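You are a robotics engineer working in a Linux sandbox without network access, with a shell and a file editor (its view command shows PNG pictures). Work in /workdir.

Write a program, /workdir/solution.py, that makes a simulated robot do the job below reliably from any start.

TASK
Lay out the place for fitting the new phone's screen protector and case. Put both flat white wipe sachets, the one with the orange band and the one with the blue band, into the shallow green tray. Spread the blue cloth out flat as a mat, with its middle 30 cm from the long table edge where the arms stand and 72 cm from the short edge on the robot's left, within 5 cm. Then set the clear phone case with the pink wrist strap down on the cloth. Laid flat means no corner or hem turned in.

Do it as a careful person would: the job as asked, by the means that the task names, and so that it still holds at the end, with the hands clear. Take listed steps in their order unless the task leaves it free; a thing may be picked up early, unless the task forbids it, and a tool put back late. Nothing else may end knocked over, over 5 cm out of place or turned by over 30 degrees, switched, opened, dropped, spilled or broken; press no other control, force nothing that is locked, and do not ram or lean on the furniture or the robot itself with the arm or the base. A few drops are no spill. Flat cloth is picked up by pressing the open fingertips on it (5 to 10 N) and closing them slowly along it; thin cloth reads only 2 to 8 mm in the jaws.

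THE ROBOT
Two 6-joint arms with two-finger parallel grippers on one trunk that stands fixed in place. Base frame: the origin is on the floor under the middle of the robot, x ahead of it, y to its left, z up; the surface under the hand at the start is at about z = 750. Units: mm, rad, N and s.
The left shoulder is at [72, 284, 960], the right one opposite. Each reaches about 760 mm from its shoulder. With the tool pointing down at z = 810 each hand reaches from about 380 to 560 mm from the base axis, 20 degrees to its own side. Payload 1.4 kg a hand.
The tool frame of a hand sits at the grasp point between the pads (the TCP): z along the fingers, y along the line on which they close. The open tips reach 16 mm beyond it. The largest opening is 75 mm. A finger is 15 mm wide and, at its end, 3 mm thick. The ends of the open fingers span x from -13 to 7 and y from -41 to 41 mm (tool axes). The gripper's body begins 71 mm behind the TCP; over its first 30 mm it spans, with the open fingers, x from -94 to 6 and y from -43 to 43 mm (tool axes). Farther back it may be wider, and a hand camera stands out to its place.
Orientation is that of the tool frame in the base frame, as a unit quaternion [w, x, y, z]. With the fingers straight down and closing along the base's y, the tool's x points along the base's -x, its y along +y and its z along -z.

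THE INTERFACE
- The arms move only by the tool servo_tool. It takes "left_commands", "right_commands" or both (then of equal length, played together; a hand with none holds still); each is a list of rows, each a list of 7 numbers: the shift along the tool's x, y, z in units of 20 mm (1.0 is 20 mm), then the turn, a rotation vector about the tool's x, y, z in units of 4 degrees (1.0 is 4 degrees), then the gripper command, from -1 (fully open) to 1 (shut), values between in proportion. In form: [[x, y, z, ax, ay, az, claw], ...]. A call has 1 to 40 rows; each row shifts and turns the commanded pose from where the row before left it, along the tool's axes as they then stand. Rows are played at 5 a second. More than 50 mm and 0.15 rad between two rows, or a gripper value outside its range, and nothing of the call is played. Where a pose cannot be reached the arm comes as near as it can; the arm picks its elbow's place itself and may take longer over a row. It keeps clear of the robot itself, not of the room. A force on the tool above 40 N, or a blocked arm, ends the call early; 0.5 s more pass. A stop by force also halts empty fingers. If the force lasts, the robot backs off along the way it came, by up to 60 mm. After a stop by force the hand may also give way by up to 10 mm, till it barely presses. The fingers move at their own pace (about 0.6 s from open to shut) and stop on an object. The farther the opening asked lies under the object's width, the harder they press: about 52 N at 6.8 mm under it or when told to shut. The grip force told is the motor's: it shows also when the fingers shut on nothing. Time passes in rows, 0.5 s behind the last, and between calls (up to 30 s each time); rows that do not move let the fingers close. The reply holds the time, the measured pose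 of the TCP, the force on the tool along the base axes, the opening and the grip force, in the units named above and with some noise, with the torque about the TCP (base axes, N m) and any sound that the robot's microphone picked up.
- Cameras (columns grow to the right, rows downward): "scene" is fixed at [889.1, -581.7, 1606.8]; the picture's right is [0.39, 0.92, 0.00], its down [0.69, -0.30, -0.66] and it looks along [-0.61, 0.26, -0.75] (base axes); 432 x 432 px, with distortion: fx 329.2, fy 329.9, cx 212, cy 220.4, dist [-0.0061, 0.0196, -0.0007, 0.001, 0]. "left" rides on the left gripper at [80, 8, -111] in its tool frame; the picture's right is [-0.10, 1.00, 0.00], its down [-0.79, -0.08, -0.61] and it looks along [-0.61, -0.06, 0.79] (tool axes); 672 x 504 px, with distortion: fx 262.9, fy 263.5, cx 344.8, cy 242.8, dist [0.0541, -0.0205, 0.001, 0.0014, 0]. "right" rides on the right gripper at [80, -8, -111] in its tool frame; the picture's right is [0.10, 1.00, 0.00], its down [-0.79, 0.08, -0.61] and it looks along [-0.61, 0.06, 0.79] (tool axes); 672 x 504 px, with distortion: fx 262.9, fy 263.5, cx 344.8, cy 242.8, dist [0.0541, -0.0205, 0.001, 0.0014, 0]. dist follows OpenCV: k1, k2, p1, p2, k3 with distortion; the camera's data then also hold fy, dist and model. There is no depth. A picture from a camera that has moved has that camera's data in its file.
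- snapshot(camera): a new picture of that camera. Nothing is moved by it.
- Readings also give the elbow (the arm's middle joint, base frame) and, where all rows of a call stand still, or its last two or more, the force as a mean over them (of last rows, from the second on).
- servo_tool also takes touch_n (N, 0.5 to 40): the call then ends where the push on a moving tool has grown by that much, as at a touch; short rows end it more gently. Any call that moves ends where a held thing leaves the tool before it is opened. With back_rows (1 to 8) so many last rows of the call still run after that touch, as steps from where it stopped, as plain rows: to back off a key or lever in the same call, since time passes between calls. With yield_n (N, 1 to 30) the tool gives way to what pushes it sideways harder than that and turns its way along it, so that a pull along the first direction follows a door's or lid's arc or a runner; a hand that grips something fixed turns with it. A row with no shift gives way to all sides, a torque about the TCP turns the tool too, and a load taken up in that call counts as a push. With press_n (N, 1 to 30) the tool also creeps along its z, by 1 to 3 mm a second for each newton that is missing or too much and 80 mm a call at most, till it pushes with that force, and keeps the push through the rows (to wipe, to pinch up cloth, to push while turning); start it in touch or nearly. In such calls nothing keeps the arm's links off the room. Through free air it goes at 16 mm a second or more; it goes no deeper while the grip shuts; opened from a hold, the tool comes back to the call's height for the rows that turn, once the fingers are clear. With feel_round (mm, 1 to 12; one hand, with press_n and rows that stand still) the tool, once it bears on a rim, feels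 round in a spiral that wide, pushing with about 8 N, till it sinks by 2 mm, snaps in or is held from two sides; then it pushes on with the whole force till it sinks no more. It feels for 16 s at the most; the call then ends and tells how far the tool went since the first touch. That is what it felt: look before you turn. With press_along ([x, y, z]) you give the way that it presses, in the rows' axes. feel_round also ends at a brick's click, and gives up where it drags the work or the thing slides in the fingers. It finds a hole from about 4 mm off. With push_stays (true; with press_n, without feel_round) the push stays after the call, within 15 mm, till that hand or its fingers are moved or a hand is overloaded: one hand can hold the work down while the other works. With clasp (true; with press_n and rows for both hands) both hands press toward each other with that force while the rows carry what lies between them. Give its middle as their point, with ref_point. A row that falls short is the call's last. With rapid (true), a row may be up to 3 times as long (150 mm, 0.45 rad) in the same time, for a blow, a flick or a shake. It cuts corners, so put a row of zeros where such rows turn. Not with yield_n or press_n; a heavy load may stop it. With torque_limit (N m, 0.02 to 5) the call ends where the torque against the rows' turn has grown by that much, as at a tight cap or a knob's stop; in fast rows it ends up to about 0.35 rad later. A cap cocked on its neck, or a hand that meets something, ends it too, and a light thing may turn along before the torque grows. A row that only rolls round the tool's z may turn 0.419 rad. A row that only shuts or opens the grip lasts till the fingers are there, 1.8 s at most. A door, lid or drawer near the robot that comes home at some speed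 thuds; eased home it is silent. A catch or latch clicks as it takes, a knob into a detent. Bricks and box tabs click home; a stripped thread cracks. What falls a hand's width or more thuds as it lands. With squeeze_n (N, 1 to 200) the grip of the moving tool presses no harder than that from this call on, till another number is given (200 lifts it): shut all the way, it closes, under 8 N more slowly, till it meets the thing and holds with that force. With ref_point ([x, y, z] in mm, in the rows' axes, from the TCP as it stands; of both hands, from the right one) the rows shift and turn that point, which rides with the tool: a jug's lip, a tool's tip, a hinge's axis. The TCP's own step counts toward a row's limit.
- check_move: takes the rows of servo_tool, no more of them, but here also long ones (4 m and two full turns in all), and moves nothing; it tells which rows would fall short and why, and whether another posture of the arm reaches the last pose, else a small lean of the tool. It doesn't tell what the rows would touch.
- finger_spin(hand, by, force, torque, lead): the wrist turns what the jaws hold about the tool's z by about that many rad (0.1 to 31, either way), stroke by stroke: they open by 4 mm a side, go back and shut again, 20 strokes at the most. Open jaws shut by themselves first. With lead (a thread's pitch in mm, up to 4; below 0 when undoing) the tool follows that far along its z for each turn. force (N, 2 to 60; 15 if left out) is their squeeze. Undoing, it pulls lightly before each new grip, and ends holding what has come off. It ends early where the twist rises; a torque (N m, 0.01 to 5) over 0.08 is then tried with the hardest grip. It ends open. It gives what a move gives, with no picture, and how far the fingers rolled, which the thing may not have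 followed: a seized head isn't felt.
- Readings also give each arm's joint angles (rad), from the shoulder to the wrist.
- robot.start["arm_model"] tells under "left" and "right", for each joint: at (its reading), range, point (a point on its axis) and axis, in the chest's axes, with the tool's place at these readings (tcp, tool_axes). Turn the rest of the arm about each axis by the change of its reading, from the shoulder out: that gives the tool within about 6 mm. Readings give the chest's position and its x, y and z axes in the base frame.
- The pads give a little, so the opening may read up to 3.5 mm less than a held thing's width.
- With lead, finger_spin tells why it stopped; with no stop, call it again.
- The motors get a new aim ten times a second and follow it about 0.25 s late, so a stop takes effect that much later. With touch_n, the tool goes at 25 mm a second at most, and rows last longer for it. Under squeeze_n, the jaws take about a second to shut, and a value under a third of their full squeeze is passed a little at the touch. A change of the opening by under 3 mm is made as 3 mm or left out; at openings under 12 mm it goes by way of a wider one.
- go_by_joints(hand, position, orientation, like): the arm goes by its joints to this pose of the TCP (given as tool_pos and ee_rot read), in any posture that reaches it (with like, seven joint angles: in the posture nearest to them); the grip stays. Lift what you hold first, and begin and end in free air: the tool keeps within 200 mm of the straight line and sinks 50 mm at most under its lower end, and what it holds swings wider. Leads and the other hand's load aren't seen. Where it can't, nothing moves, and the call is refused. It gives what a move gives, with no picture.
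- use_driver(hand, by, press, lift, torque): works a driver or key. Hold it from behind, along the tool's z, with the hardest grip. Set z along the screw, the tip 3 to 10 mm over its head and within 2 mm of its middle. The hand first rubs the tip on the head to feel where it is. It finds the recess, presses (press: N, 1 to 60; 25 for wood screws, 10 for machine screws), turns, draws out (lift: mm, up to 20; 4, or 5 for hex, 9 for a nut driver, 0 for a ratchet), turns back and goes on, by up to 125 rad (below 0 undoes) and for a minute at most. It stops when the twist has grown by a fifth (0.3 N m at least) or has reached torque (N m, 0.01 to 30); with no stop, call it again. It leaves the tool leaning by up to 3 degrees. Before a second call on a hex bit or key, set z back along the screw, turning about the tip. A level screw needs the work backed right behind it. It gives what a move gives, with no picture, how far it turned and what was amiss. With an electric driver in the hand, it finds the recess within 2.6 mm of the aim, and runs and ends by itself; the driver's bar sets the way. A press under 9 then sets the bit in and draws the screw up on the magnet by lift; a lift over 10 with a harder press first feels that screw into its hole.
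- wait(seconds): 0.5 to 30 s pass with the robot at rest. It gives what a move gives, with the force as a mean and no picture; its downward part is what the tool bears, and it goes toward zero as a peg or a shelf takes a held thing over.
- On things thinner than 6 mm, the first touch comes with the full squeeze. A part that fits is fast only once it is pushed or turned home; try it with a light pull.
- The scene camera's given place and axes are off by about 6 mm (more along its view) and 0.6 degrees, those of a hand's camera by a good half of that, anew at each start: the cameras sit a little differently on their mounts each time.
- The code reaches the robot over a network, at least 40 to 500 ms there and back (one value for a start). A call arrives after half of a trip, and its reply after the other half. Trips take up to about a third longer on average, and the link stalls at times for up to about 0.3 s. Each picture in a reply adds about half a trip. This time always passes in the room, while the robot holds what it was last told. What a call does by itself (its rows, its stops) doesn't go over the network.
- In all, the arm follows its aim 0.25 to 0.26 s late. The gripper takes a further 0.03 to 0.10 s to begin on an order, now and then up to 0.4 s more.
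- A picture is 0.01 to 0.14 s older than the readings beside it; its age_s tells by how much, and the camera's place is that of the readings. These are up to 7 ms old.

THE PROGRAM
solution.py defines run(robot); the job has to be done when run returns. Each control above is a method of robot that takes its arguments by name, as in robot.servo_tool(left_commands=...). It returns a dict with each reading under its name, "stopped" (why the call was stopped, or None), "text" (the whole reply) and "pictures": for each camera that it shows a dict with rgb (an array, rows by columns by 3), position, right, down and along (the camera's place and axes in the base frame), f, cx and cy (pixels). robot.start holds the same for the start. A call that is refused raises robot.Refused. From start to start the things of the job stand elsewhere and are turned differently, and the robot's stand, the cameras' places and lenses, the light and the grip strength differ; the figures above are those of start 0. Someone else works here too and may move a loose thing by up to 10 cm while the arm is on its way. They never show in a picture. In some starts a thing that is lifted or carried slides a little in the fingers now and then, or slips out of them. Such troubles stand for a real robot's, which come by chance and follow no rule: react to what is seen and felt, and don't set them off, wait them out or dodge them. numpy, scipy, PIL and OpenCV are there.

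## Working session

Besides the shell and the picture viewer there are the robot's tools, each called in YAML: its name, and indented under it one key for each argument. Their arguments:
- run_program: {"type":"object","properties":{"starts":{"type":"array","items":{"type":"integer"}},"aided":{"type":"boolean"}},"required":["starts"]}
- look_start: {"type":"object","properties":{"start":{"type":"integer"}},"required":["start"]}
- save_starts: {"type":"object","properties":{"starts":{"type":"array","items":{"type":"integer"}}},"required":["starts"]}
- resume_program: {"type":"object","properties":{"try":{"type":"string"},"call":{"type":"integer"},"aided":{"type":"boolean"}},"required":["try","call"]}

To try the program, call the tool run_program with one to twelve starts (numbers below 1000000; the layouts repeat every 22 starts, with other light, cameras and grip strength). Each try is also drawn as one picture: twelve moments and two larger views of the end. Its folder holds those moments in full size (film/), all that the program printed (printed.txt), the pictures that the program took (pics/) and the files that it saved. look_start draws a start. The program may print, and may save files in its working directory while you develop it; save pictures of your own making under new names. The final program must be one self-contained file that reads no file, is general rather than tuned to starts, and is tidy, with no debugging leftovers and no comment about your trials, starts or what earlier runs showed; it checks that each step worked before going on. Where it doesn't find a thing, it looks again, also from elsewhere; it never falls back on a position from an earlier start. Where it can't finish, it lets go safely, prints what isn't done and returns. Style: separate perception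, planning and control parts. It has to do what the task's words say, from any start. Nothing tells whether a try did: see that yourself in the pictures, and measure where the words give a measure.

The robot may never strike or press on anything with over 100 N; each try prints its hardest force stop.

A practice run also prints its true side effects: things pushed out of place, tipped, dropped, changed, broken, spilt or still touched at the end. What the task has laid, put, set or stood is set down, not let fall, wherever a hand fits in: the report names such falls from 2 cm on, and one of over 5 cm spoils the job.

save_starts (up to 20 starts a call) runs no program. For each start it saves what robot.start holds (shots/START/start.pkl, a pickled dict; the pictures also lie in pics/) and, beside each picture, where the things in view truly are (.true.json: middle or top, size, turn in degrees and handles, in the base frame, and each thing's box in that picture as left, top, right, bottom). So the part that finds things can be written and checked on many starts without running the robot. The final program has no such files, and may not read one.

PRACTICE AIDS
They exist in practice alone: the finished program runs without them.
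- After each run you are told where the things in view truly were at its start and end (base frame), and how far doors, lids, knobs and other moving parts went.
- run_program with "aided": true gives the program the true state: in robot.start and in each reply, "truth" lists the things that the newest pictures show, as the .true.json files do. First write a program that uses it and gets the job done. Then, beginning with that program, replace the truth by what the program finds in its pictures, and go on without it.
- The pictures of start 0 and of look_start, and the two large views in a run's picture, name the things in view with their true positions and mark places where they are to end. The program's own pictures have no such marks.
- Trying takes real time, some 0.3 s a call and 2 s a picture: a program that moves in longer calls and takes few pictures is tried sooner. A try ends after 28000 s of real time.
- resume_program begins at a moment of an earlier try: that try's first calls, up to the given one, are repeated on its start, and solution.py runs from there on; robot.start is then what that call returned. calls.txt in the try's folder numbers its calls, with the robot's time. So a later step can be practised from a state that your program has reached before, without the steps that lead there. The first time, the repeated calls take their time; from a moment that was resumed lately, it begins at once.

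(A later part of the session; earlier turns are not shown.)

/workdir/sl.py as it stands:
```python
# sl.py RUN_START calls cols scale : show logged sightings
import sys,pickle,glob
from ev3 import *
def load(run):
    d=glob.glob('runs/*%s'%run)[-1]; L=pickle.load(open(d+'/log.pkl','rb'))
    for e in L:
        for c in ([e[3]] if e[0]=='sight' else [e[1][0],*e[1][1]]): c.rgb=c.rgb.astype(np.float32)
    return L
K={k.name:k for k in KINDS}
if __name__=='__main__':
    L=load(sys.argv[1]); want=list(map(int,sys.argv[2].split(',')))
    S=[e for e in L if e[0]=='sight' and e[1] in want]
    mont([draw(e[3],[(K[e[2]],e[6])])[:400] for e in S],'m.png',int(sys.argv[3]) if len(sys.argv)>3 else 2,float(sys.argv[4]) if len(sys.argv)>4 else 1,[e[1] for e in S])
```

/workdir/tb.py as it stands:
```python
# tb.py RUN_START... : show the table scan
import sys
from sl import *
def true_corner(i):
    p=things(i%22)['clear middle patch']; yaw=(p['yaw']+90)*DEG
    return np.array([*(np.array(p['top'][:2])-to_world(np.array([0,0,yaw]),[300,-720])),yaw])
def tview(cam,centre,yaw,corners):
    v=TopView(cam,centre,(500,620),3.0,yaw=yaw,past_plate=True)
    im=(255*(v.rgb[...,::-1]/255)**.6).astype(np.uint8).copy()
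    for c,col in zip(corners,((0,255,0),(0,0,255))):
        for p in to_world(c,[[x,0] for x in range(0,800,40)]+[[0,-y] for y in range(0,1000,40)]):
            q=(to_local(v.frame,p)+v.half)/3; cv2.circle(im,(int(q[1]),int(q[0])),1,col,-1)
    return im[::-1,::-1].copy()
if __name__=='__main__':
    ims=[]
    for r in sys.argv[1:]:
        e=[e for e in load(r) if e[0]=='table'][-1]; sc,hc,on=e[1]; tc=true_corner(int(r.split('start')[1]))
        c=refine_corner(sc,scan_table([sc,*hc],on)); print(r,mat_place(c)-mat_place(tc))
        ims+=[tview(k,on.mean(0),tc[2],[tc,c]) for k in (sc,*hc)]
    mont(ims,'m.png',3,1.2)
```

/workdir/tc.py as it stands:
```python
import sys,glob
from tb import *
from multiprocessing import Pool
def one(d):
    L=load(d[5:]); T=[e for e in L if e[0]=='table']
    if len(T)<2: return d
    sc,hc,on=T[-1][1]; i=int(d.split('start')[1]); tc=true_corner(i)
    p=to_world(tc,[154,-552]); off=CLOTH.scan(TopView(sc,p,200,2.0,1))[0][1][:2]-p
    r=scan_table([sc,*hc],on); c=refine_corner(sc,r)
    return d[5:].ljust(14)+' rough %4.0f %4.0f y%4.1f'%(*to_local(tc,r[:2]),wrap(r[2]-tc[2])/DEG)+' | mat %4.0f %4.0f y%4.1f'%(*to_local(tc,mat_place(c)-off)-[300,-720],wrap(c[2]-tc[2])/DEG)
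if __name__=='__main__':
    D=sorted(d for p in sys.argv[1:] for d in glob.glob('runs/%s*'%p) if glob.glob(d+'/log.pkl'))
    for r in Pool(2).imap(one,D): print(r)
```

run_program:
  starts: [53,16,21,35,2,3]

```text
start 53: the program ran to its end; ended at 329 s after 205 calls; force stops 0; side effects: none; picture: runs/026_start53/film.png
truly, at the start (base frame, mm): dry wipe sachet middle [218.0, -38.0, 751.0], turned 118.0 degrees; fitting tray middle [445.0, -37.0, 756.0], turned 130.0 degrees; wet wipe sachet middle [293.0, -126.0, 751.0], turned -41.0 degrees; microfibre cloth middle [142.0, -287.0, 751.0], its own corners [[135.0, -180.0, 751.0], [39.0, -292.0, 751.0], [148.0, -390.0, 751.0], [244.0, -278.0, 751.0]], 100% lying open; clear middle patch top [127.0, -509.0, 750.0], turned -135.0 degrees; clear phone case middle [605.0, -133.0, 758.0], turned -178.0 degrees; new phone middle [465.0, -429.0, 755.0], turned -135.0 degrees; felt squeegee middle [371.0, -633.0, 753.0], turned -123.0 degrees; wrist strap middle [563.0, -276.0, 754.0]; strap collar middle [604.0, -240.0, 756.0], turned to -0.8 degrees (shut -95.0, open 95.0); screen protector middle [594.0, -93.0, 751.0], turned 145.0 degrees; backing film middle [597.0, -95.0, 751.0], turned 145.0 degrees; paper sleeve middle [603.0, -81.0, 752.0]
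truly, at the end (base frame, mm): dry wipe sachet middle [416.0, -62.0, 755.0], turned 40.0 degrees; fitting tray middle [444.0, -38.0, 756.0], turned 130.0 degrees; wet wipe sachet middle [470.0, -14.0, 755.0], turned -50.0 degrees; microfibre cloth middle [117.0, -492.0, 750.0], its own corners [[154.0, -391.0, 751.0], [20.0, -454.0, 751.0], [82.0, -588.0, 751.0], [211.0, -526.0, 751.0]], 100% lying open; clear middle patch top [127.0, -509.0, 750.0], turned -135.0 degrees; clear phone case middle [115.0, -502.0, 756.0], turned -101.0 degrees; strap collar middle [223.0, -515.0, 756.0], turned to 1.0 degrees (shut -95.0, open 95.0); strap ring middle [204.0, -516.0, 756.0], turned to 39.4 degrees (shut -55.0, open 105.0); wrist strap middle [269.0, -540.0, 754.0]; new phone middle [465.0, -429.0, 755.0], turned -135.0 degrees; felt squeegee middle [371.0, -633.0, 753.0], turned -123.0 degrees
truly, parts that move: strap collar turns from -95 (shut) to 95 (open) degrees: -0.8 at the start, -5.9 to 87.2 on the way, 1 at the end; strap ring turns from -55 (shut) to 105 (open) degrees: 0.1 at the start, -0.8 to 41.9 on the way, 39.4 at the end; new phone power key slides from 0 (shut) to 1 (open) mm: -0 at the start, -0 to -0 on the way, -0 at the end; new phone volume down key slides from 0 (shut) to 1 (open) mm: -0 at the start, -0 to -0 on the way, -0 at the end; new phone volume up key slides from 0 (shut) to 1 (open) mm: -0 at the start, -0 to -0 on the way, -0 at the end

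start 16: the program ran to its end; ended at 257 s after 166 calls; force stops 0; side effects: none; picture: runs/026_start16/film.png
truly, at the start (base frame, mm): dry wipe sachet middle [385.0, 121.0, 751.0], turned 155.0 degrees; fitting tray middle [416.0, -44.0, 756.0], turned 136.0 degrees; wet wipe sachet middle [314.0, -187.0, 751.0], turned -39.0 degrees; microfibre cloth middle [178.0, -252.0, 751.0], its own corners [[170.0, -144.0, 751.0], [74.0, -256.0, 751.0], [184.0, -355.0, 751.0], [280.0, -243.0, 751.0]], 100% lying open; clear middle patch top [163.0, -474.0, 750.0], turned -135.0 degrees; clear phone case middle [641.0, -98.0, 758.0], turned -178.0 degrees; new phone middle [501.0, -394.0, 755.0], turned -135.0 degrees; felt squeegee middle [406.0, -597.0, 753.0], turned -123.0 degrees; wrist strap middle [598.0, -240.0, 754.0]; screen protector middle [629.0, -58.0, 751.0], turned 145.0 degrees; backing film middle [632.0, -60.0, 751.0], turned 145.0 degrees; paper sleeve middle [638.0, -46.0, 752.0]; strap collar middle [640.0, -205.0, 756.0], turned to -0.8 degrees (shut -95.0, open 95.0)
truly, at the end (base frame, mm): dry wipe sachet middle [390.0, -75.0, 755.0], turned 136.0 degrees; fitting tray middle [416.0, -44.0, 756.0], turned 136.0 degrees; wet wipe sachet middle [445.0, -10.0, 755.0], turned -134.0 degrees; microfibre cloth middle [169.0, -470.0, 750.0], its own corners [[180.0, -363.0, 751.0], [66.0, -458.0, 751.0], [158.0, -573.0, 751.0], [270.0, -478.0, 750.0]], 100% lying open; clear middle patch top [163.0, -474.0, 750.0], turned -135.0 degrees; clear phone case middle [161.0, -484.0, 757.0], turned -90.0 degrees; strap collar middle [269.0, -475.0, 757.0], turned to 0.3 degrees (shut -95.0, open 95.0); strap ring middle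 [251.0, -480.0, 757.0], turned to 40.1 degrees (shut -55.0, open 105.0); wrist strap middle [319.0, -490.0, 754.0]; new phone middle [501.0, -394.0, 755.0], turned -135.0 degrees; felt squeegee middle [406.0, -597.0, 753.0], turned -123.0 degrees
truly, parts that move: strap collar turns from -95 (shut) to 95 (open) degrees: -0.8 at the start, -1.6 to 86.7 on the way, 0.3 at the end; strap ring turns from -55 (shut) to 105 (open) degrees: 0.1 at the start, 0.1 to 41.9 on the way, 40.1 at the end; new phone power key slides from 0 (shut) to 1 (open) mm: -0 at the start, -0 to -0 on the way, -0 at the end; new phone volume down key slides from 0 (shut) to 1 (open) mm: -0 at the start, -0 to -0 on the way, -0 at the end; new phone volume up key slides from 0 (shut) to 1 (open) mm: -0 at the start, -0 to -0 on the way, -0 at the end

start 21: the program ran to its end; ended at 280 s after 146 calls; force stops 0; side effects: none; picture: runs/026_start21/film.png
truly, at the start (base frame, mm): dry wipe sachet middle [299.0, -23.0, 751.0], turned 128.0 degrees; fitting tray middle [448.0, -112.0, 756.0], turned 148.0 degrees; wet wipe sachet middle [240.0, -160.0, 751.0], turned -102.0 degrees; microfibre cloth middle [178.0, -322.0, 751.0], its own corners [[170.0, -215.0, 751.0], [74.0, -327.0, 751.0], [184.0, -425.0, 751.0], [280.0, -313.0, 751.0]], 100% lying open; clear middle patch top [163.0, -544.0, 750.0], turned -135.0 degrees; clear phone case middle [641.0, -169.0, 758.0], turned -178.0 degrees; new phone middle [501.0, -464.0, 755.0], turned -135.0 degrees; felt squeegee middle [406.0, -668.0, 753.0], turned -123.0 degrees; wrist strap middle [598.0, -311.0, 754.0]; screen protector middle [630.0, -129.0, 751.0], turned 145.0 degrees; backing film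 middle [632.0, -131.0, 751.0], turned 145.0 degrees; paper sleeve middle [638.0, -116.0, 752.0]
truly, at the end (base frame, mm): dry wipe sachet middle [430.0, -142.0, 755.0], turned -32.0 degrees; fitting tray middle [452.0, -104.0, 756.0], turned 148.0 degrees; wet wipe sachet middle [474.0, -71.0, 755.0], turned 147.0 degrees; microfibre cloth middle [166.0, -575.0, 750.0], its own corners [[161.0, -468.0, 751.0], [63.0, -578.0, 751.0], [170.0, -678.0, 751.0], [268.0, -568.0, 751.0]], 100% lying open; clear middle patch top [163.0, -544.0, 750.0], turned -135.0 degrees; clear phone case middle [167.0, -583.0, 756.0], turned 148.0 degrees; new phone middle [501.0, -464.0, 755.0], turned -135.0 degrees
truly, parts that move: strap collar turns from -95 (shut) to 95 (open) degrees: -0.8 at the start, -0.8 to 91.4 on the way, 1 at the end; strap ring turns from -55 (shut) to 105 (open) degrees: 0.1 at the start, 0.1 to 59.9 on the way, 55.6 at the end; new phone power key slides from 0 (shut) to 1 (open) mm: -0 at the start, -0 to -0 on the way, -0 at the end; new phone volume down key slides from 0 (shut) to 1 (open) mm: -0 at the start, -0 to -0 on the way, -0 at the end; new phone volume up key slides from 0 (shut) to 1 (open) mm: -0 at the start, -0 to -0 on the way, -0 at the end

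start 35: the program ran to its end; ended at 233 s after 158 calls; force stops 0; side effects: none; picture: runs/026_start35/film.png
truly, at the start (base frame, mm): dry wipe sachet middle [346.0, -37.0, 751.0], turned 132.0 degrees; fitting tray middle [525.0, -95.0, 756.0], turned 116.0 degrees; wet wipe sachet middle [334.0, -145.0, 751.0], turned -18.0 degrees; microfibre cloth middle [248.0, -322.0, 751.0], its own corners [[241.0, -215.0, 751.0], [145.0, -327.0, 751.0], [254.0, -425.0, 751.0], [350.0, -313.0, 751.0]], 100% lying open; clear middle patch top [233.0, -544.0, 750.0], turned -135.0 degrees; clear phone case middle [711.0, -169.0, 758.0], turned -178.0 degrees; new phone middle [571.0, -464.0, 755.0], turned -135.0 degrees; card holder middle [74.0, -649.0, 752.0], turned -137.0 degrees; triangle card middle [27.0, -637.0, 751.0], turned -99.0 degrees; felt squeegee middle [477.0, -668.0, 753.0], turned -123.0 degrees; trapezium card middle [-39.0, -585.0, 750.0], turned -130.0 degrees; circle card middle [-2.0, -639.0, 750.0], turned -135.0 degrees; star card middle [-38.0, -617.0, 751.0], turned -135.0 degrees
truly, at the end (base frame, mm): dry wipe sachet middle [500.0, -108.0, 755.0], turned 117.0 degrees; fitting tray middle [521.0, -94.0, 756.0], turned 116.0 degrees; wet wipe sachet middle [558.0, -75.0, 755.0], turned -65.0 degrees; microfibre cloth middle [235.0, -551.0, 750.0], its own corners [[241.0, -444.0, 751.0], [132.0, -543.0, 751.0], [226.0, -653.0, 750.0], [337.0, -555.0, 751.0]], 100% lying open; clear middle patch top [233.0, -544.0, 750.0], turned -135.0 degrees; clear phone case middle [240.0, -566.0, 756.0], turned 163.0 degrees
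truly, parts that move: strap collar turns from -95 (shut) to 95 (open) degrees: -0.8 at the start, -0.8 to 86.2 on the way, 1 at the end; strap ring turns from -55 (shut) to 105 (open) degrees: 0.1 at the start, 0.1 to 40.9 on the way, 26.5 at the end; new phone power key slides from 0 (shut) to 1 (open) mm: -0 at the start, -0 to -0 on the way, -0 at the end; new phone volume down key slides from 0 (shut) to 1 (open) mm: -0 at the start, -0 to -0 on the way, -0 at the end; new phone volume up key slides from 0 (shut) to 1 (open) mm: -0 at the start, -0 to -0 on the way, -0 at the end

start 2: the program ran to its end; ended at 310 s after 176 calls; force stops 0; side effects: none; picture: runs/026_start2/film.png
truly, at the start (base frame, mm): dry wipe sachet middle [243.0, 289.0, 751.0], turned -105.0 degrees; fitting tray middle [366.0, 461.0, 756.0], turned -17.0 degrees; wet wipe sachet middle [237.0, 114.0, 751.0], turned -29.0 degrees; microfibre cloth middle [354.0, -2.0, 751.0], its own corners [[272.0, 68.0, 751.0], [284.0, -79.0, 751.0], [431.0, -71.0, 751.0], [419.0, 76.0, 751.0]], 100% lying open; clear middle patch top [500.0, -170.0, 750.0], turned -90.0 degrees; clear phone case middle [572.0, 434.0, 758.0], turned -133.0 degrees; wrist strap middle [643.0, 303.0, 754.0]; screen protector middle [536.0, 454.0, 751.0], turned -170.0 degrees; backing film middle [540.0, 455.0, 751.0], turned -170.0 degrees; paper sleeve middle [534.0, 469.0, 752.0]; strap collar middle [647.0, 358.0, 756.0], turned to -0.8 degrees (shut -95.0, open 95.0); trapezium card middle [336.0, -391.0, 750.0], turned -86.0 degrees; new phone middle [682.0, 126.0, 755.0], turned -90.0 degrees; triangle card middle [419.0, -381.0, 751.0], turned -54.0 degrees; card holder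 middle [461.0, -357.0, 752.0], turned -92.0 degrees; star card middle [359.0, -413.0, 751.0], turned -90.0 degrees
truly, at the end (base frame, mm): dry wipe sachet middle [354.0, 430.0, 755.0], turned -107.0 degrees; fitting tray middle [366.0, 463.0, 756.0], turned -17.0 degrees; wet wipe sachet middle [371.0, 505.0, 755.0], turned -18.0 degrees; microfibre cloth middle [501.0, -175.0, 750.0], its own corners [[423.0, -100.0, 751.0], [427.0, -248.0, 751.0], [575.0, -247.0, 751.0], [570.0, -100.0, 751.0]], 100% lying open; clear middle patch top [500.0, -170.0, 750.0], turned -90.0 degrees; clear phone case middle [501.0, -176.0, 756.0], turned 134.0 degrees; trapezium card middle [336.0, -391.0, 750.0], turned -86.0 degrees; wrist strap middle [389.0, -288.0, 754.0]; star card middle [359.0, -413.0, 751.0], turned -90.0 degrees; circle card middle [400.0, -403.0, 750.0], turned -90.0 degrees; triangle card middle [419.0, -381.0, 751.0], turned -54.0 degrees; strap collar middle [432.0, -259.0, 756.0], turned to 1.2 degrees (shut -95.0, open 95.0); square card middle [300.0, -508.0, 750.0], turned -80.0 degrees; card holder middle [461.0, -357.0, 752.0], turned -92.0 degrees; clear wrapper middle [433.0, -483.0, 752.0]; screen protector middle [537.0, 454.0, 752.0], turned -170.0 degrees
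truly, parts that move: strap collar turns from -95 (shut) to 95 (open) degrees: -0.8 at the start, -12.3 to 88.3 on the way, 1.2 at the end; strap ring turns from -55 (shut) to 105 (open) degrees: 0.1 at the start, -1.5 to 54.9 on the way, 47.1 at the end

start 3: the program ran to its end; ended at 265 s after 177 calls; force stops 0; side effects: none; picture: runs/026_start3/film.png
truly, at the start (base frame, mm): dry wipe sachet middle [253.0, 228.0, 751.0], turned 178.0 degrees; fitting tray middle [327.0, 416.0, 756.0], turned -122.0 degrees; wet wipe sachet middle [376.0, 134.0, 751.0], turned -149.0 degrees; microfibre cloth middle [354.0, -52.0, 751.0], its own corners [[272.0, 18.0, 751.0], [284.0, -129.0, 751.0], [431.0, -121.0, 751.0], [419.0, 26.0, 751.0]], 100% lying open; clear middle patch top [500.0, -220.0, 750.0], turned -90.0 degrees; clear phone case middle [572.0, 384.0, 758.0], turned -133.0 degrees; card holder middle [461.0, -407.0, 752.0], turned -92.0 degrees; trapezium card middle [336.0, -441.0, 750.0], turned -86.0 degrees; triangle card middle [419.0, -431.0, 751.0], turned -54.0 degrees; screen protector middle [536.0, 404.0, 751.0], turned -170.0 degrees; backing film middle [540.0, 405.0, 751.0], turned -170.0 degrees; paper sleeve middle [534.0, 419.0, 752.0]; wrist strap middle [643.0, 253.0, 754.0]; circle card middle [400.0, -453.0, 750.0], turned -90.0 degrees; star card middle [359.0, -463.0, 751.0], turned -90.0 degrees; new phone middle [682.0, 76.0, 755.0], turned -90.0 degrees
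truly, at the end (base frame, mm): dry wipe sachet middle [294.0, 436.0, 755.0], turned -121.0 degrees; fitting tray middle [322.0, 418.0, 756.0], turned -122.0 degrees; wet wipe sachet middle [362.0, 400.0, 755.0], turned -121.0 degrees; microfibre cloth middle [511.0, -228.0, 750.0], its own corners [[428.0, -159.0, 751.0], [443.0, -306.0, 751.0], [590.0, -294.0, 751.0], [574.0, -148.0, 751.0]], 100% lying open; clear middle patch top [500.0, -220.0, 750.0], turned -90.0 degrees; clear phone case middle [512.0, -235.0, 756.0], turned 108.0 degrees; wrist strap middle [357.0, -272.0, 754.0]; trapezium card middle [336.0, -441.0, 750.0], turned -86.0 degrees; strap collar middle [411.0, -275.0, 756.0], turned to 1.0 degrees (shut -95.0, open 95.0); star card middle [359.0, -463.0, 751.0], turned -90.0 degrees; circle card middle [400.0, -453.0, 750.0], turned -90.0 degrees; triangle card middle [419.0, -431.0, 751.0], turned -54.0 degrees; card holder middle [461.0, -407.0, 752.0], turned -92.0 degrees; square card middle [300.0, -558.0, 750.0], turned -80.0 degrees; clear wrapper middle [433.0, -533.0, 752.0]; screen protector middle [536.0, 404.0, 752.0], turned -171.0 degrees
truly, parts that move: strap collar turns from -95 (shut) to 95 (open) degrees: -0.8 at the start, -12 to 85.7 on the way, 1 at the end; strap ring turns from -55 (shut) to 105 (open) degrees: 0.1 at the start, 0.1 to 51.2 on the way, 29.6 at the end
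```

```bash
cd /workdir && cat sm.sh; sh sm.sh 026 | cut -c1-170 | grep -v check: | head -60; python tc.py 026; grep -c check: runs/026*/out.txt; grep -E 'cloth|survey' runs/026_start21/out.txt | cut -c1-250
```

```text
#!/bin/sh
# summary of the setbacks in a run
for d in runs/$1_*; do echo "== $d $(tail -1 $d/out.txt | cut -c1-100)"; grep -n 'SETBACK\|NONE\|check:\|Traceback\|Error\|passed its limit' $d/out.txt | grep -v 'no hand can reach' | cut -c1-170; done
== runs/026_start16 The job is done.
== runs/026_start2 The job is done.
== runs/026_start21 The job is done.
== runs/026_start3 The job is done.
== runs/026_start35 The job is done.
== runs/026_start53 The job is done.
31:!!! SETBACK 34 the sachet with the orange band was not gripped
026_start16    rough   -7    2 y 1.0 | mat    5   11 y-0.2
026_start2     rough   -3   -1 y 0.0 | mat    7   -9 y-0.0
026_start21    rough    1  -14 y 3.0 | mat   18  -18 y 0.9
026_start3     rough    8   -6 y 0.0 | mat    8   -9 y 0.1
026_start35    rough   -9  -11 y 1.0 | mat    9   -3 y 1.5
026_start53    rough   17   16 y-3.0 | mat  -12   -2 y-1.3
runs/026_start16/out.txt:0
runs/026_start2/out.txt:0
runs/026_start21/out.txt:0
runs/026_start3/out.txt:0
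runs/026_start35/out.txt:0
runs/026_start53/out.txt:4
    find cloth (206 -322 50)
    survey {'orange band': '(304 -35 120)', 'e blue band': '(253 -164 -105)', 'tray': '(450 -118 150)', 'cloth': '(186 -322 50)', 'case': '(634 -173 -175)'} corner (459 156 -44) mat [ 173.4 -569.7] shift [-18.7   0.6   0. ]
 76  see cloth (172 -316 50) e[ -1.2  -3.1 -11.2] 0.00/0.00 guess (186 -322 50)
 80  see cloth (173 -319 50) e[ -1.3  -3.1 -11.1] 0.00/0.00 guess (172 -316 50)
 94  see cloth (172 -570 50) e[-3.5  0.4 -5.1] 0.00/0.00 guess (162 -567 50)
 98  see cloth (173 -572 50) e[-3.5  0.3 -4.9] 0.00/0.00 guess (172 -570 50)
103  see cloth (171 -571 50) e[-3.5  0.3 -5.2] 0.00/0.00 guess (173 -572 50)
130  see cloth (176 -569 50) e[-3.6  0.9 -2.6] 0.00/0.00 guess (171 -571 50)
139  see cloth (178 -572 50) e[-3.8 -0.5 -0.7] 0.00/0.00 guess (176 -569 50)
145  see cloth (175 -574 50) e[-3.8  0.  -1.9] 0.00/0.00 guess (178 -572 50)
```

View /workdir/runs/026_start21/film.png

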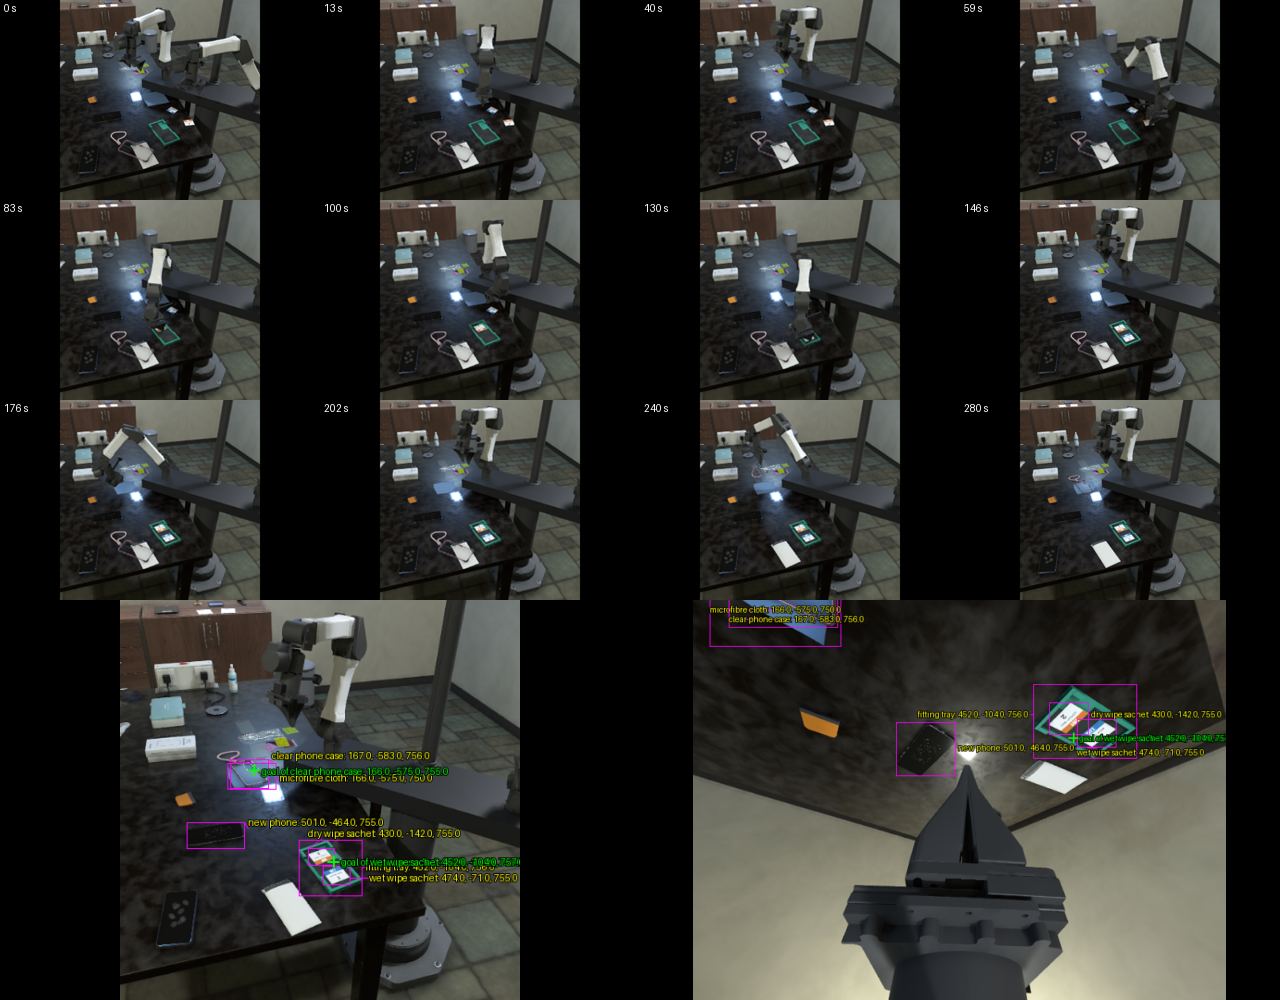

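```bash
cd /workdir && cat tb.py tc.py; python tb.py 026_start21
```

```text
# tb.py RUN_START... : show the table scan
import sys
from sl import *
def true_corner(i):
    p=things(i%22)['clear middle patch']; yaw=(p['yaw']+90)*DEG
    return np.array([*(np.array(p['top'][:2])-to_world(np.array([0,0,yaw]),[300,-720])),yaw])
def tview(cam,centre,yaw,corners):
    v=TopView(cam,centre,(500,620),3.0,yaw=yaw,past_plate=True)
    im=(255*(v.rgb[...,::-1]/255)**.6).astype(np.uint8).copy()
    for c,col in zip(corners,((0,255,0),(0,0,255))):
        for p in to_world(c,[[x,0] for x in range(0,800,40)]+[[0,-y] for y in range(0,1000,40)]):
            q=(to_local(v.frame,p)+v.half)/3; cv2.circle(im,(int(q[1]),int(q[0])),1,col,-1)
    return im[::-1,::-1].copy()
if __name__=='__main__':
    ims=[]
    for r in sys.argv[1:]:
        e=[e for e in load(r) if e[0]=='table'][-1]; sc,hc,on=e[1]; tc=true_corner(int(r.split('start')[1]))
        c=refine_corner(sc,scan_table([sc,*hc],on)); print(r,mat_place(c)-mat_place(tc))
        ims+=[tview(k,on.mean(0),tc[2],[tc,c]) for k in (sc,*hc)]
    mont(ims,'m.png',3,1.2)
import sys,glob
from tb import *
from multiprocessing import Pool
def one(d):
    L=load(d[5:]); T=[e for e in L if e[0]=='table']
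    if len(T)<2: return d
    sc,hc,on=T[-1][1]; i=int(d.split('start')[1]); tc=true_corner(i)
    p=to_world(tc,[154,-552]); off=CLOTH.scan(TopView(sc,p,200,2.0,1))[0][1][:2]-p
    r=scan_table([sc,*hc],on); c=refine_corner(sc,r)
    return d[5:].ljust(14)+' rough %4.0f %4.0f y%4.1f'%(*to_local(tc,r[:2]),wrap(r[2]-tc[2])/DEG)+' | mat %4.0f %4.0f y%4.1f'%(*to_local(tc,mat_place(c)-off)-[300,-720],wrap(c[2]-tc[2])/DEG)
if __name__=='__main__':
    D=sorted(d for p in sys.argv[1:] for d in glob.glob('runs/%s*'%p) if glob.glob(d+'/log.pkl'))
    for r in Pool(2).imap(one,D): print(r)
026_start21 [ 10.4 -25.7]
```

View /workdir/m.png

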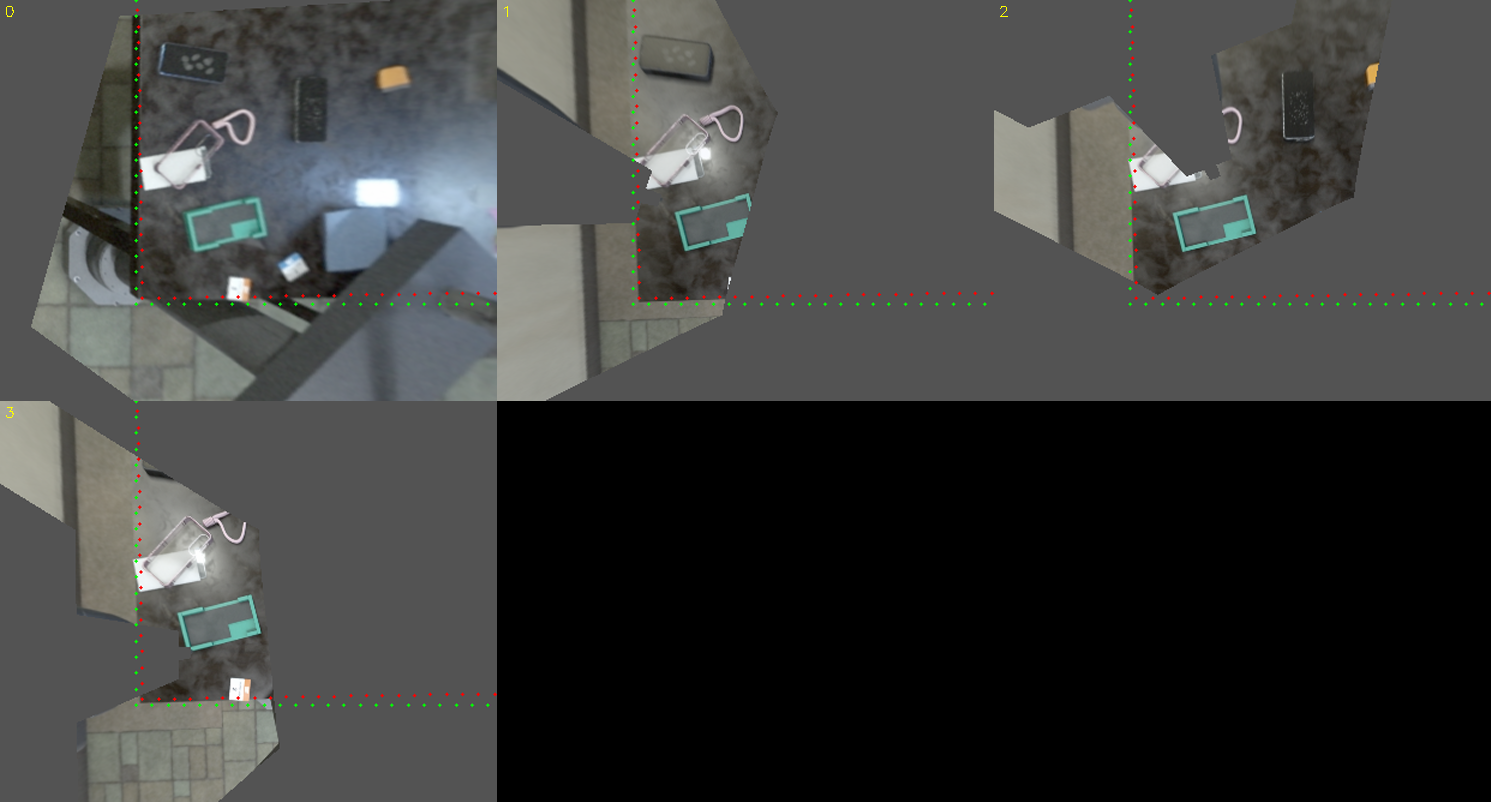

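```bash
cd /workdir && ls runs/026_start21 runs/026_start21/film | head -40; sed -n '/^ 2[0-9] /,/^ 4[0-9] /p' runs/026_start53/out.txt | cut -c1-150 | head -30
```

```text
runs/026_start21:
calls.txt
film
film.png
log.pkl
out.txt
pics
printed.txt
solution.py

runs/026_start21/film:
00_0s.png
01_13s.png
02_40s.png
03_59s.png
04_83s.png
05_100s.png
06_130s.png
07_146s.png
08_176s.png
09_202s.png
10_240s.png
11_280s.png
 21 r 14r (214 -41 h77 y25 p-11.9 s0.2) w75.0 F[-4 -6  0]  
 23  see orange band (214 -28 114) e[-4.8 -0.6  2.8] 0.91/1.00 guess (216 -41 116)
    chose right (213 -28 h0 y24 p-12.0 s0.0) (428 -54 h4 y-50 p-12.0 s0.0)
 25 r  2r (215 -26 h31 y24 p-11.9 s-0.0) w75.0 F[-1 -3  2]  
 27  see orange band (212 -26 114) e[-5.2 -0.1  5.1] 0.97/1.00 guess (214 -28 114)
 29 r  6r (215 -22 h8 y24 p-11.6 s0.2) w75.0 F[ 2 -1 10]  
 30 r  4r (215 -22 h8 y24 p-11.6 s0.2) w75.0 F[ 1  0 12] press_n=10.0 
 31 r 11r (215 -24 h7 y24 p-11.6 s-0.3) w53.9 F[ 2 -1 12] squeeze_n=25.0 
 32 r  6r (210 -26 h16 y24 p-12.5 s-0.2) w13.9 F[ 0 -1  2]  stopped in row 6 (right hand): the held thing left the tool; the commanded pose is now the
 33 r  5r (208 -29 h35 y24 p-13.2 s-0.5) w0.0 F[ 0 -1 -3]  
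 34 r  1r (208 -29 h40 y24 p-13.2 s-0.5) w0.0 F[ 0 -1 -2]  
!!! SETBACK 34 the sachet with the orange band was not gripped
Setback: the sachet with the orange band was not gripped
 35 r  2r (208 -30 h55 y24 p-13.3 s-0.4) w0.0 F[ 0  0 -2]  
 36 r 15r (267 -330 h289 y-8 p17.1 s0.6) w0.0 F[ 1  1 -3]  
    find sachet with the orange band (217 -38 120)
    chose right (217 -38 h0 y120 p30.0 s0.0) (428 -54 h4 y-50 p22.0 s0.0)
 39 r 21r (220 -40 h78 y119 p29.5 s-0.6) w74.5 F[-5 -4  1]  
 41  see orange band (201 -22 114) e[-3.2  0.2 -8.2] 1.00/1.00 guess (217 -38 120)
```

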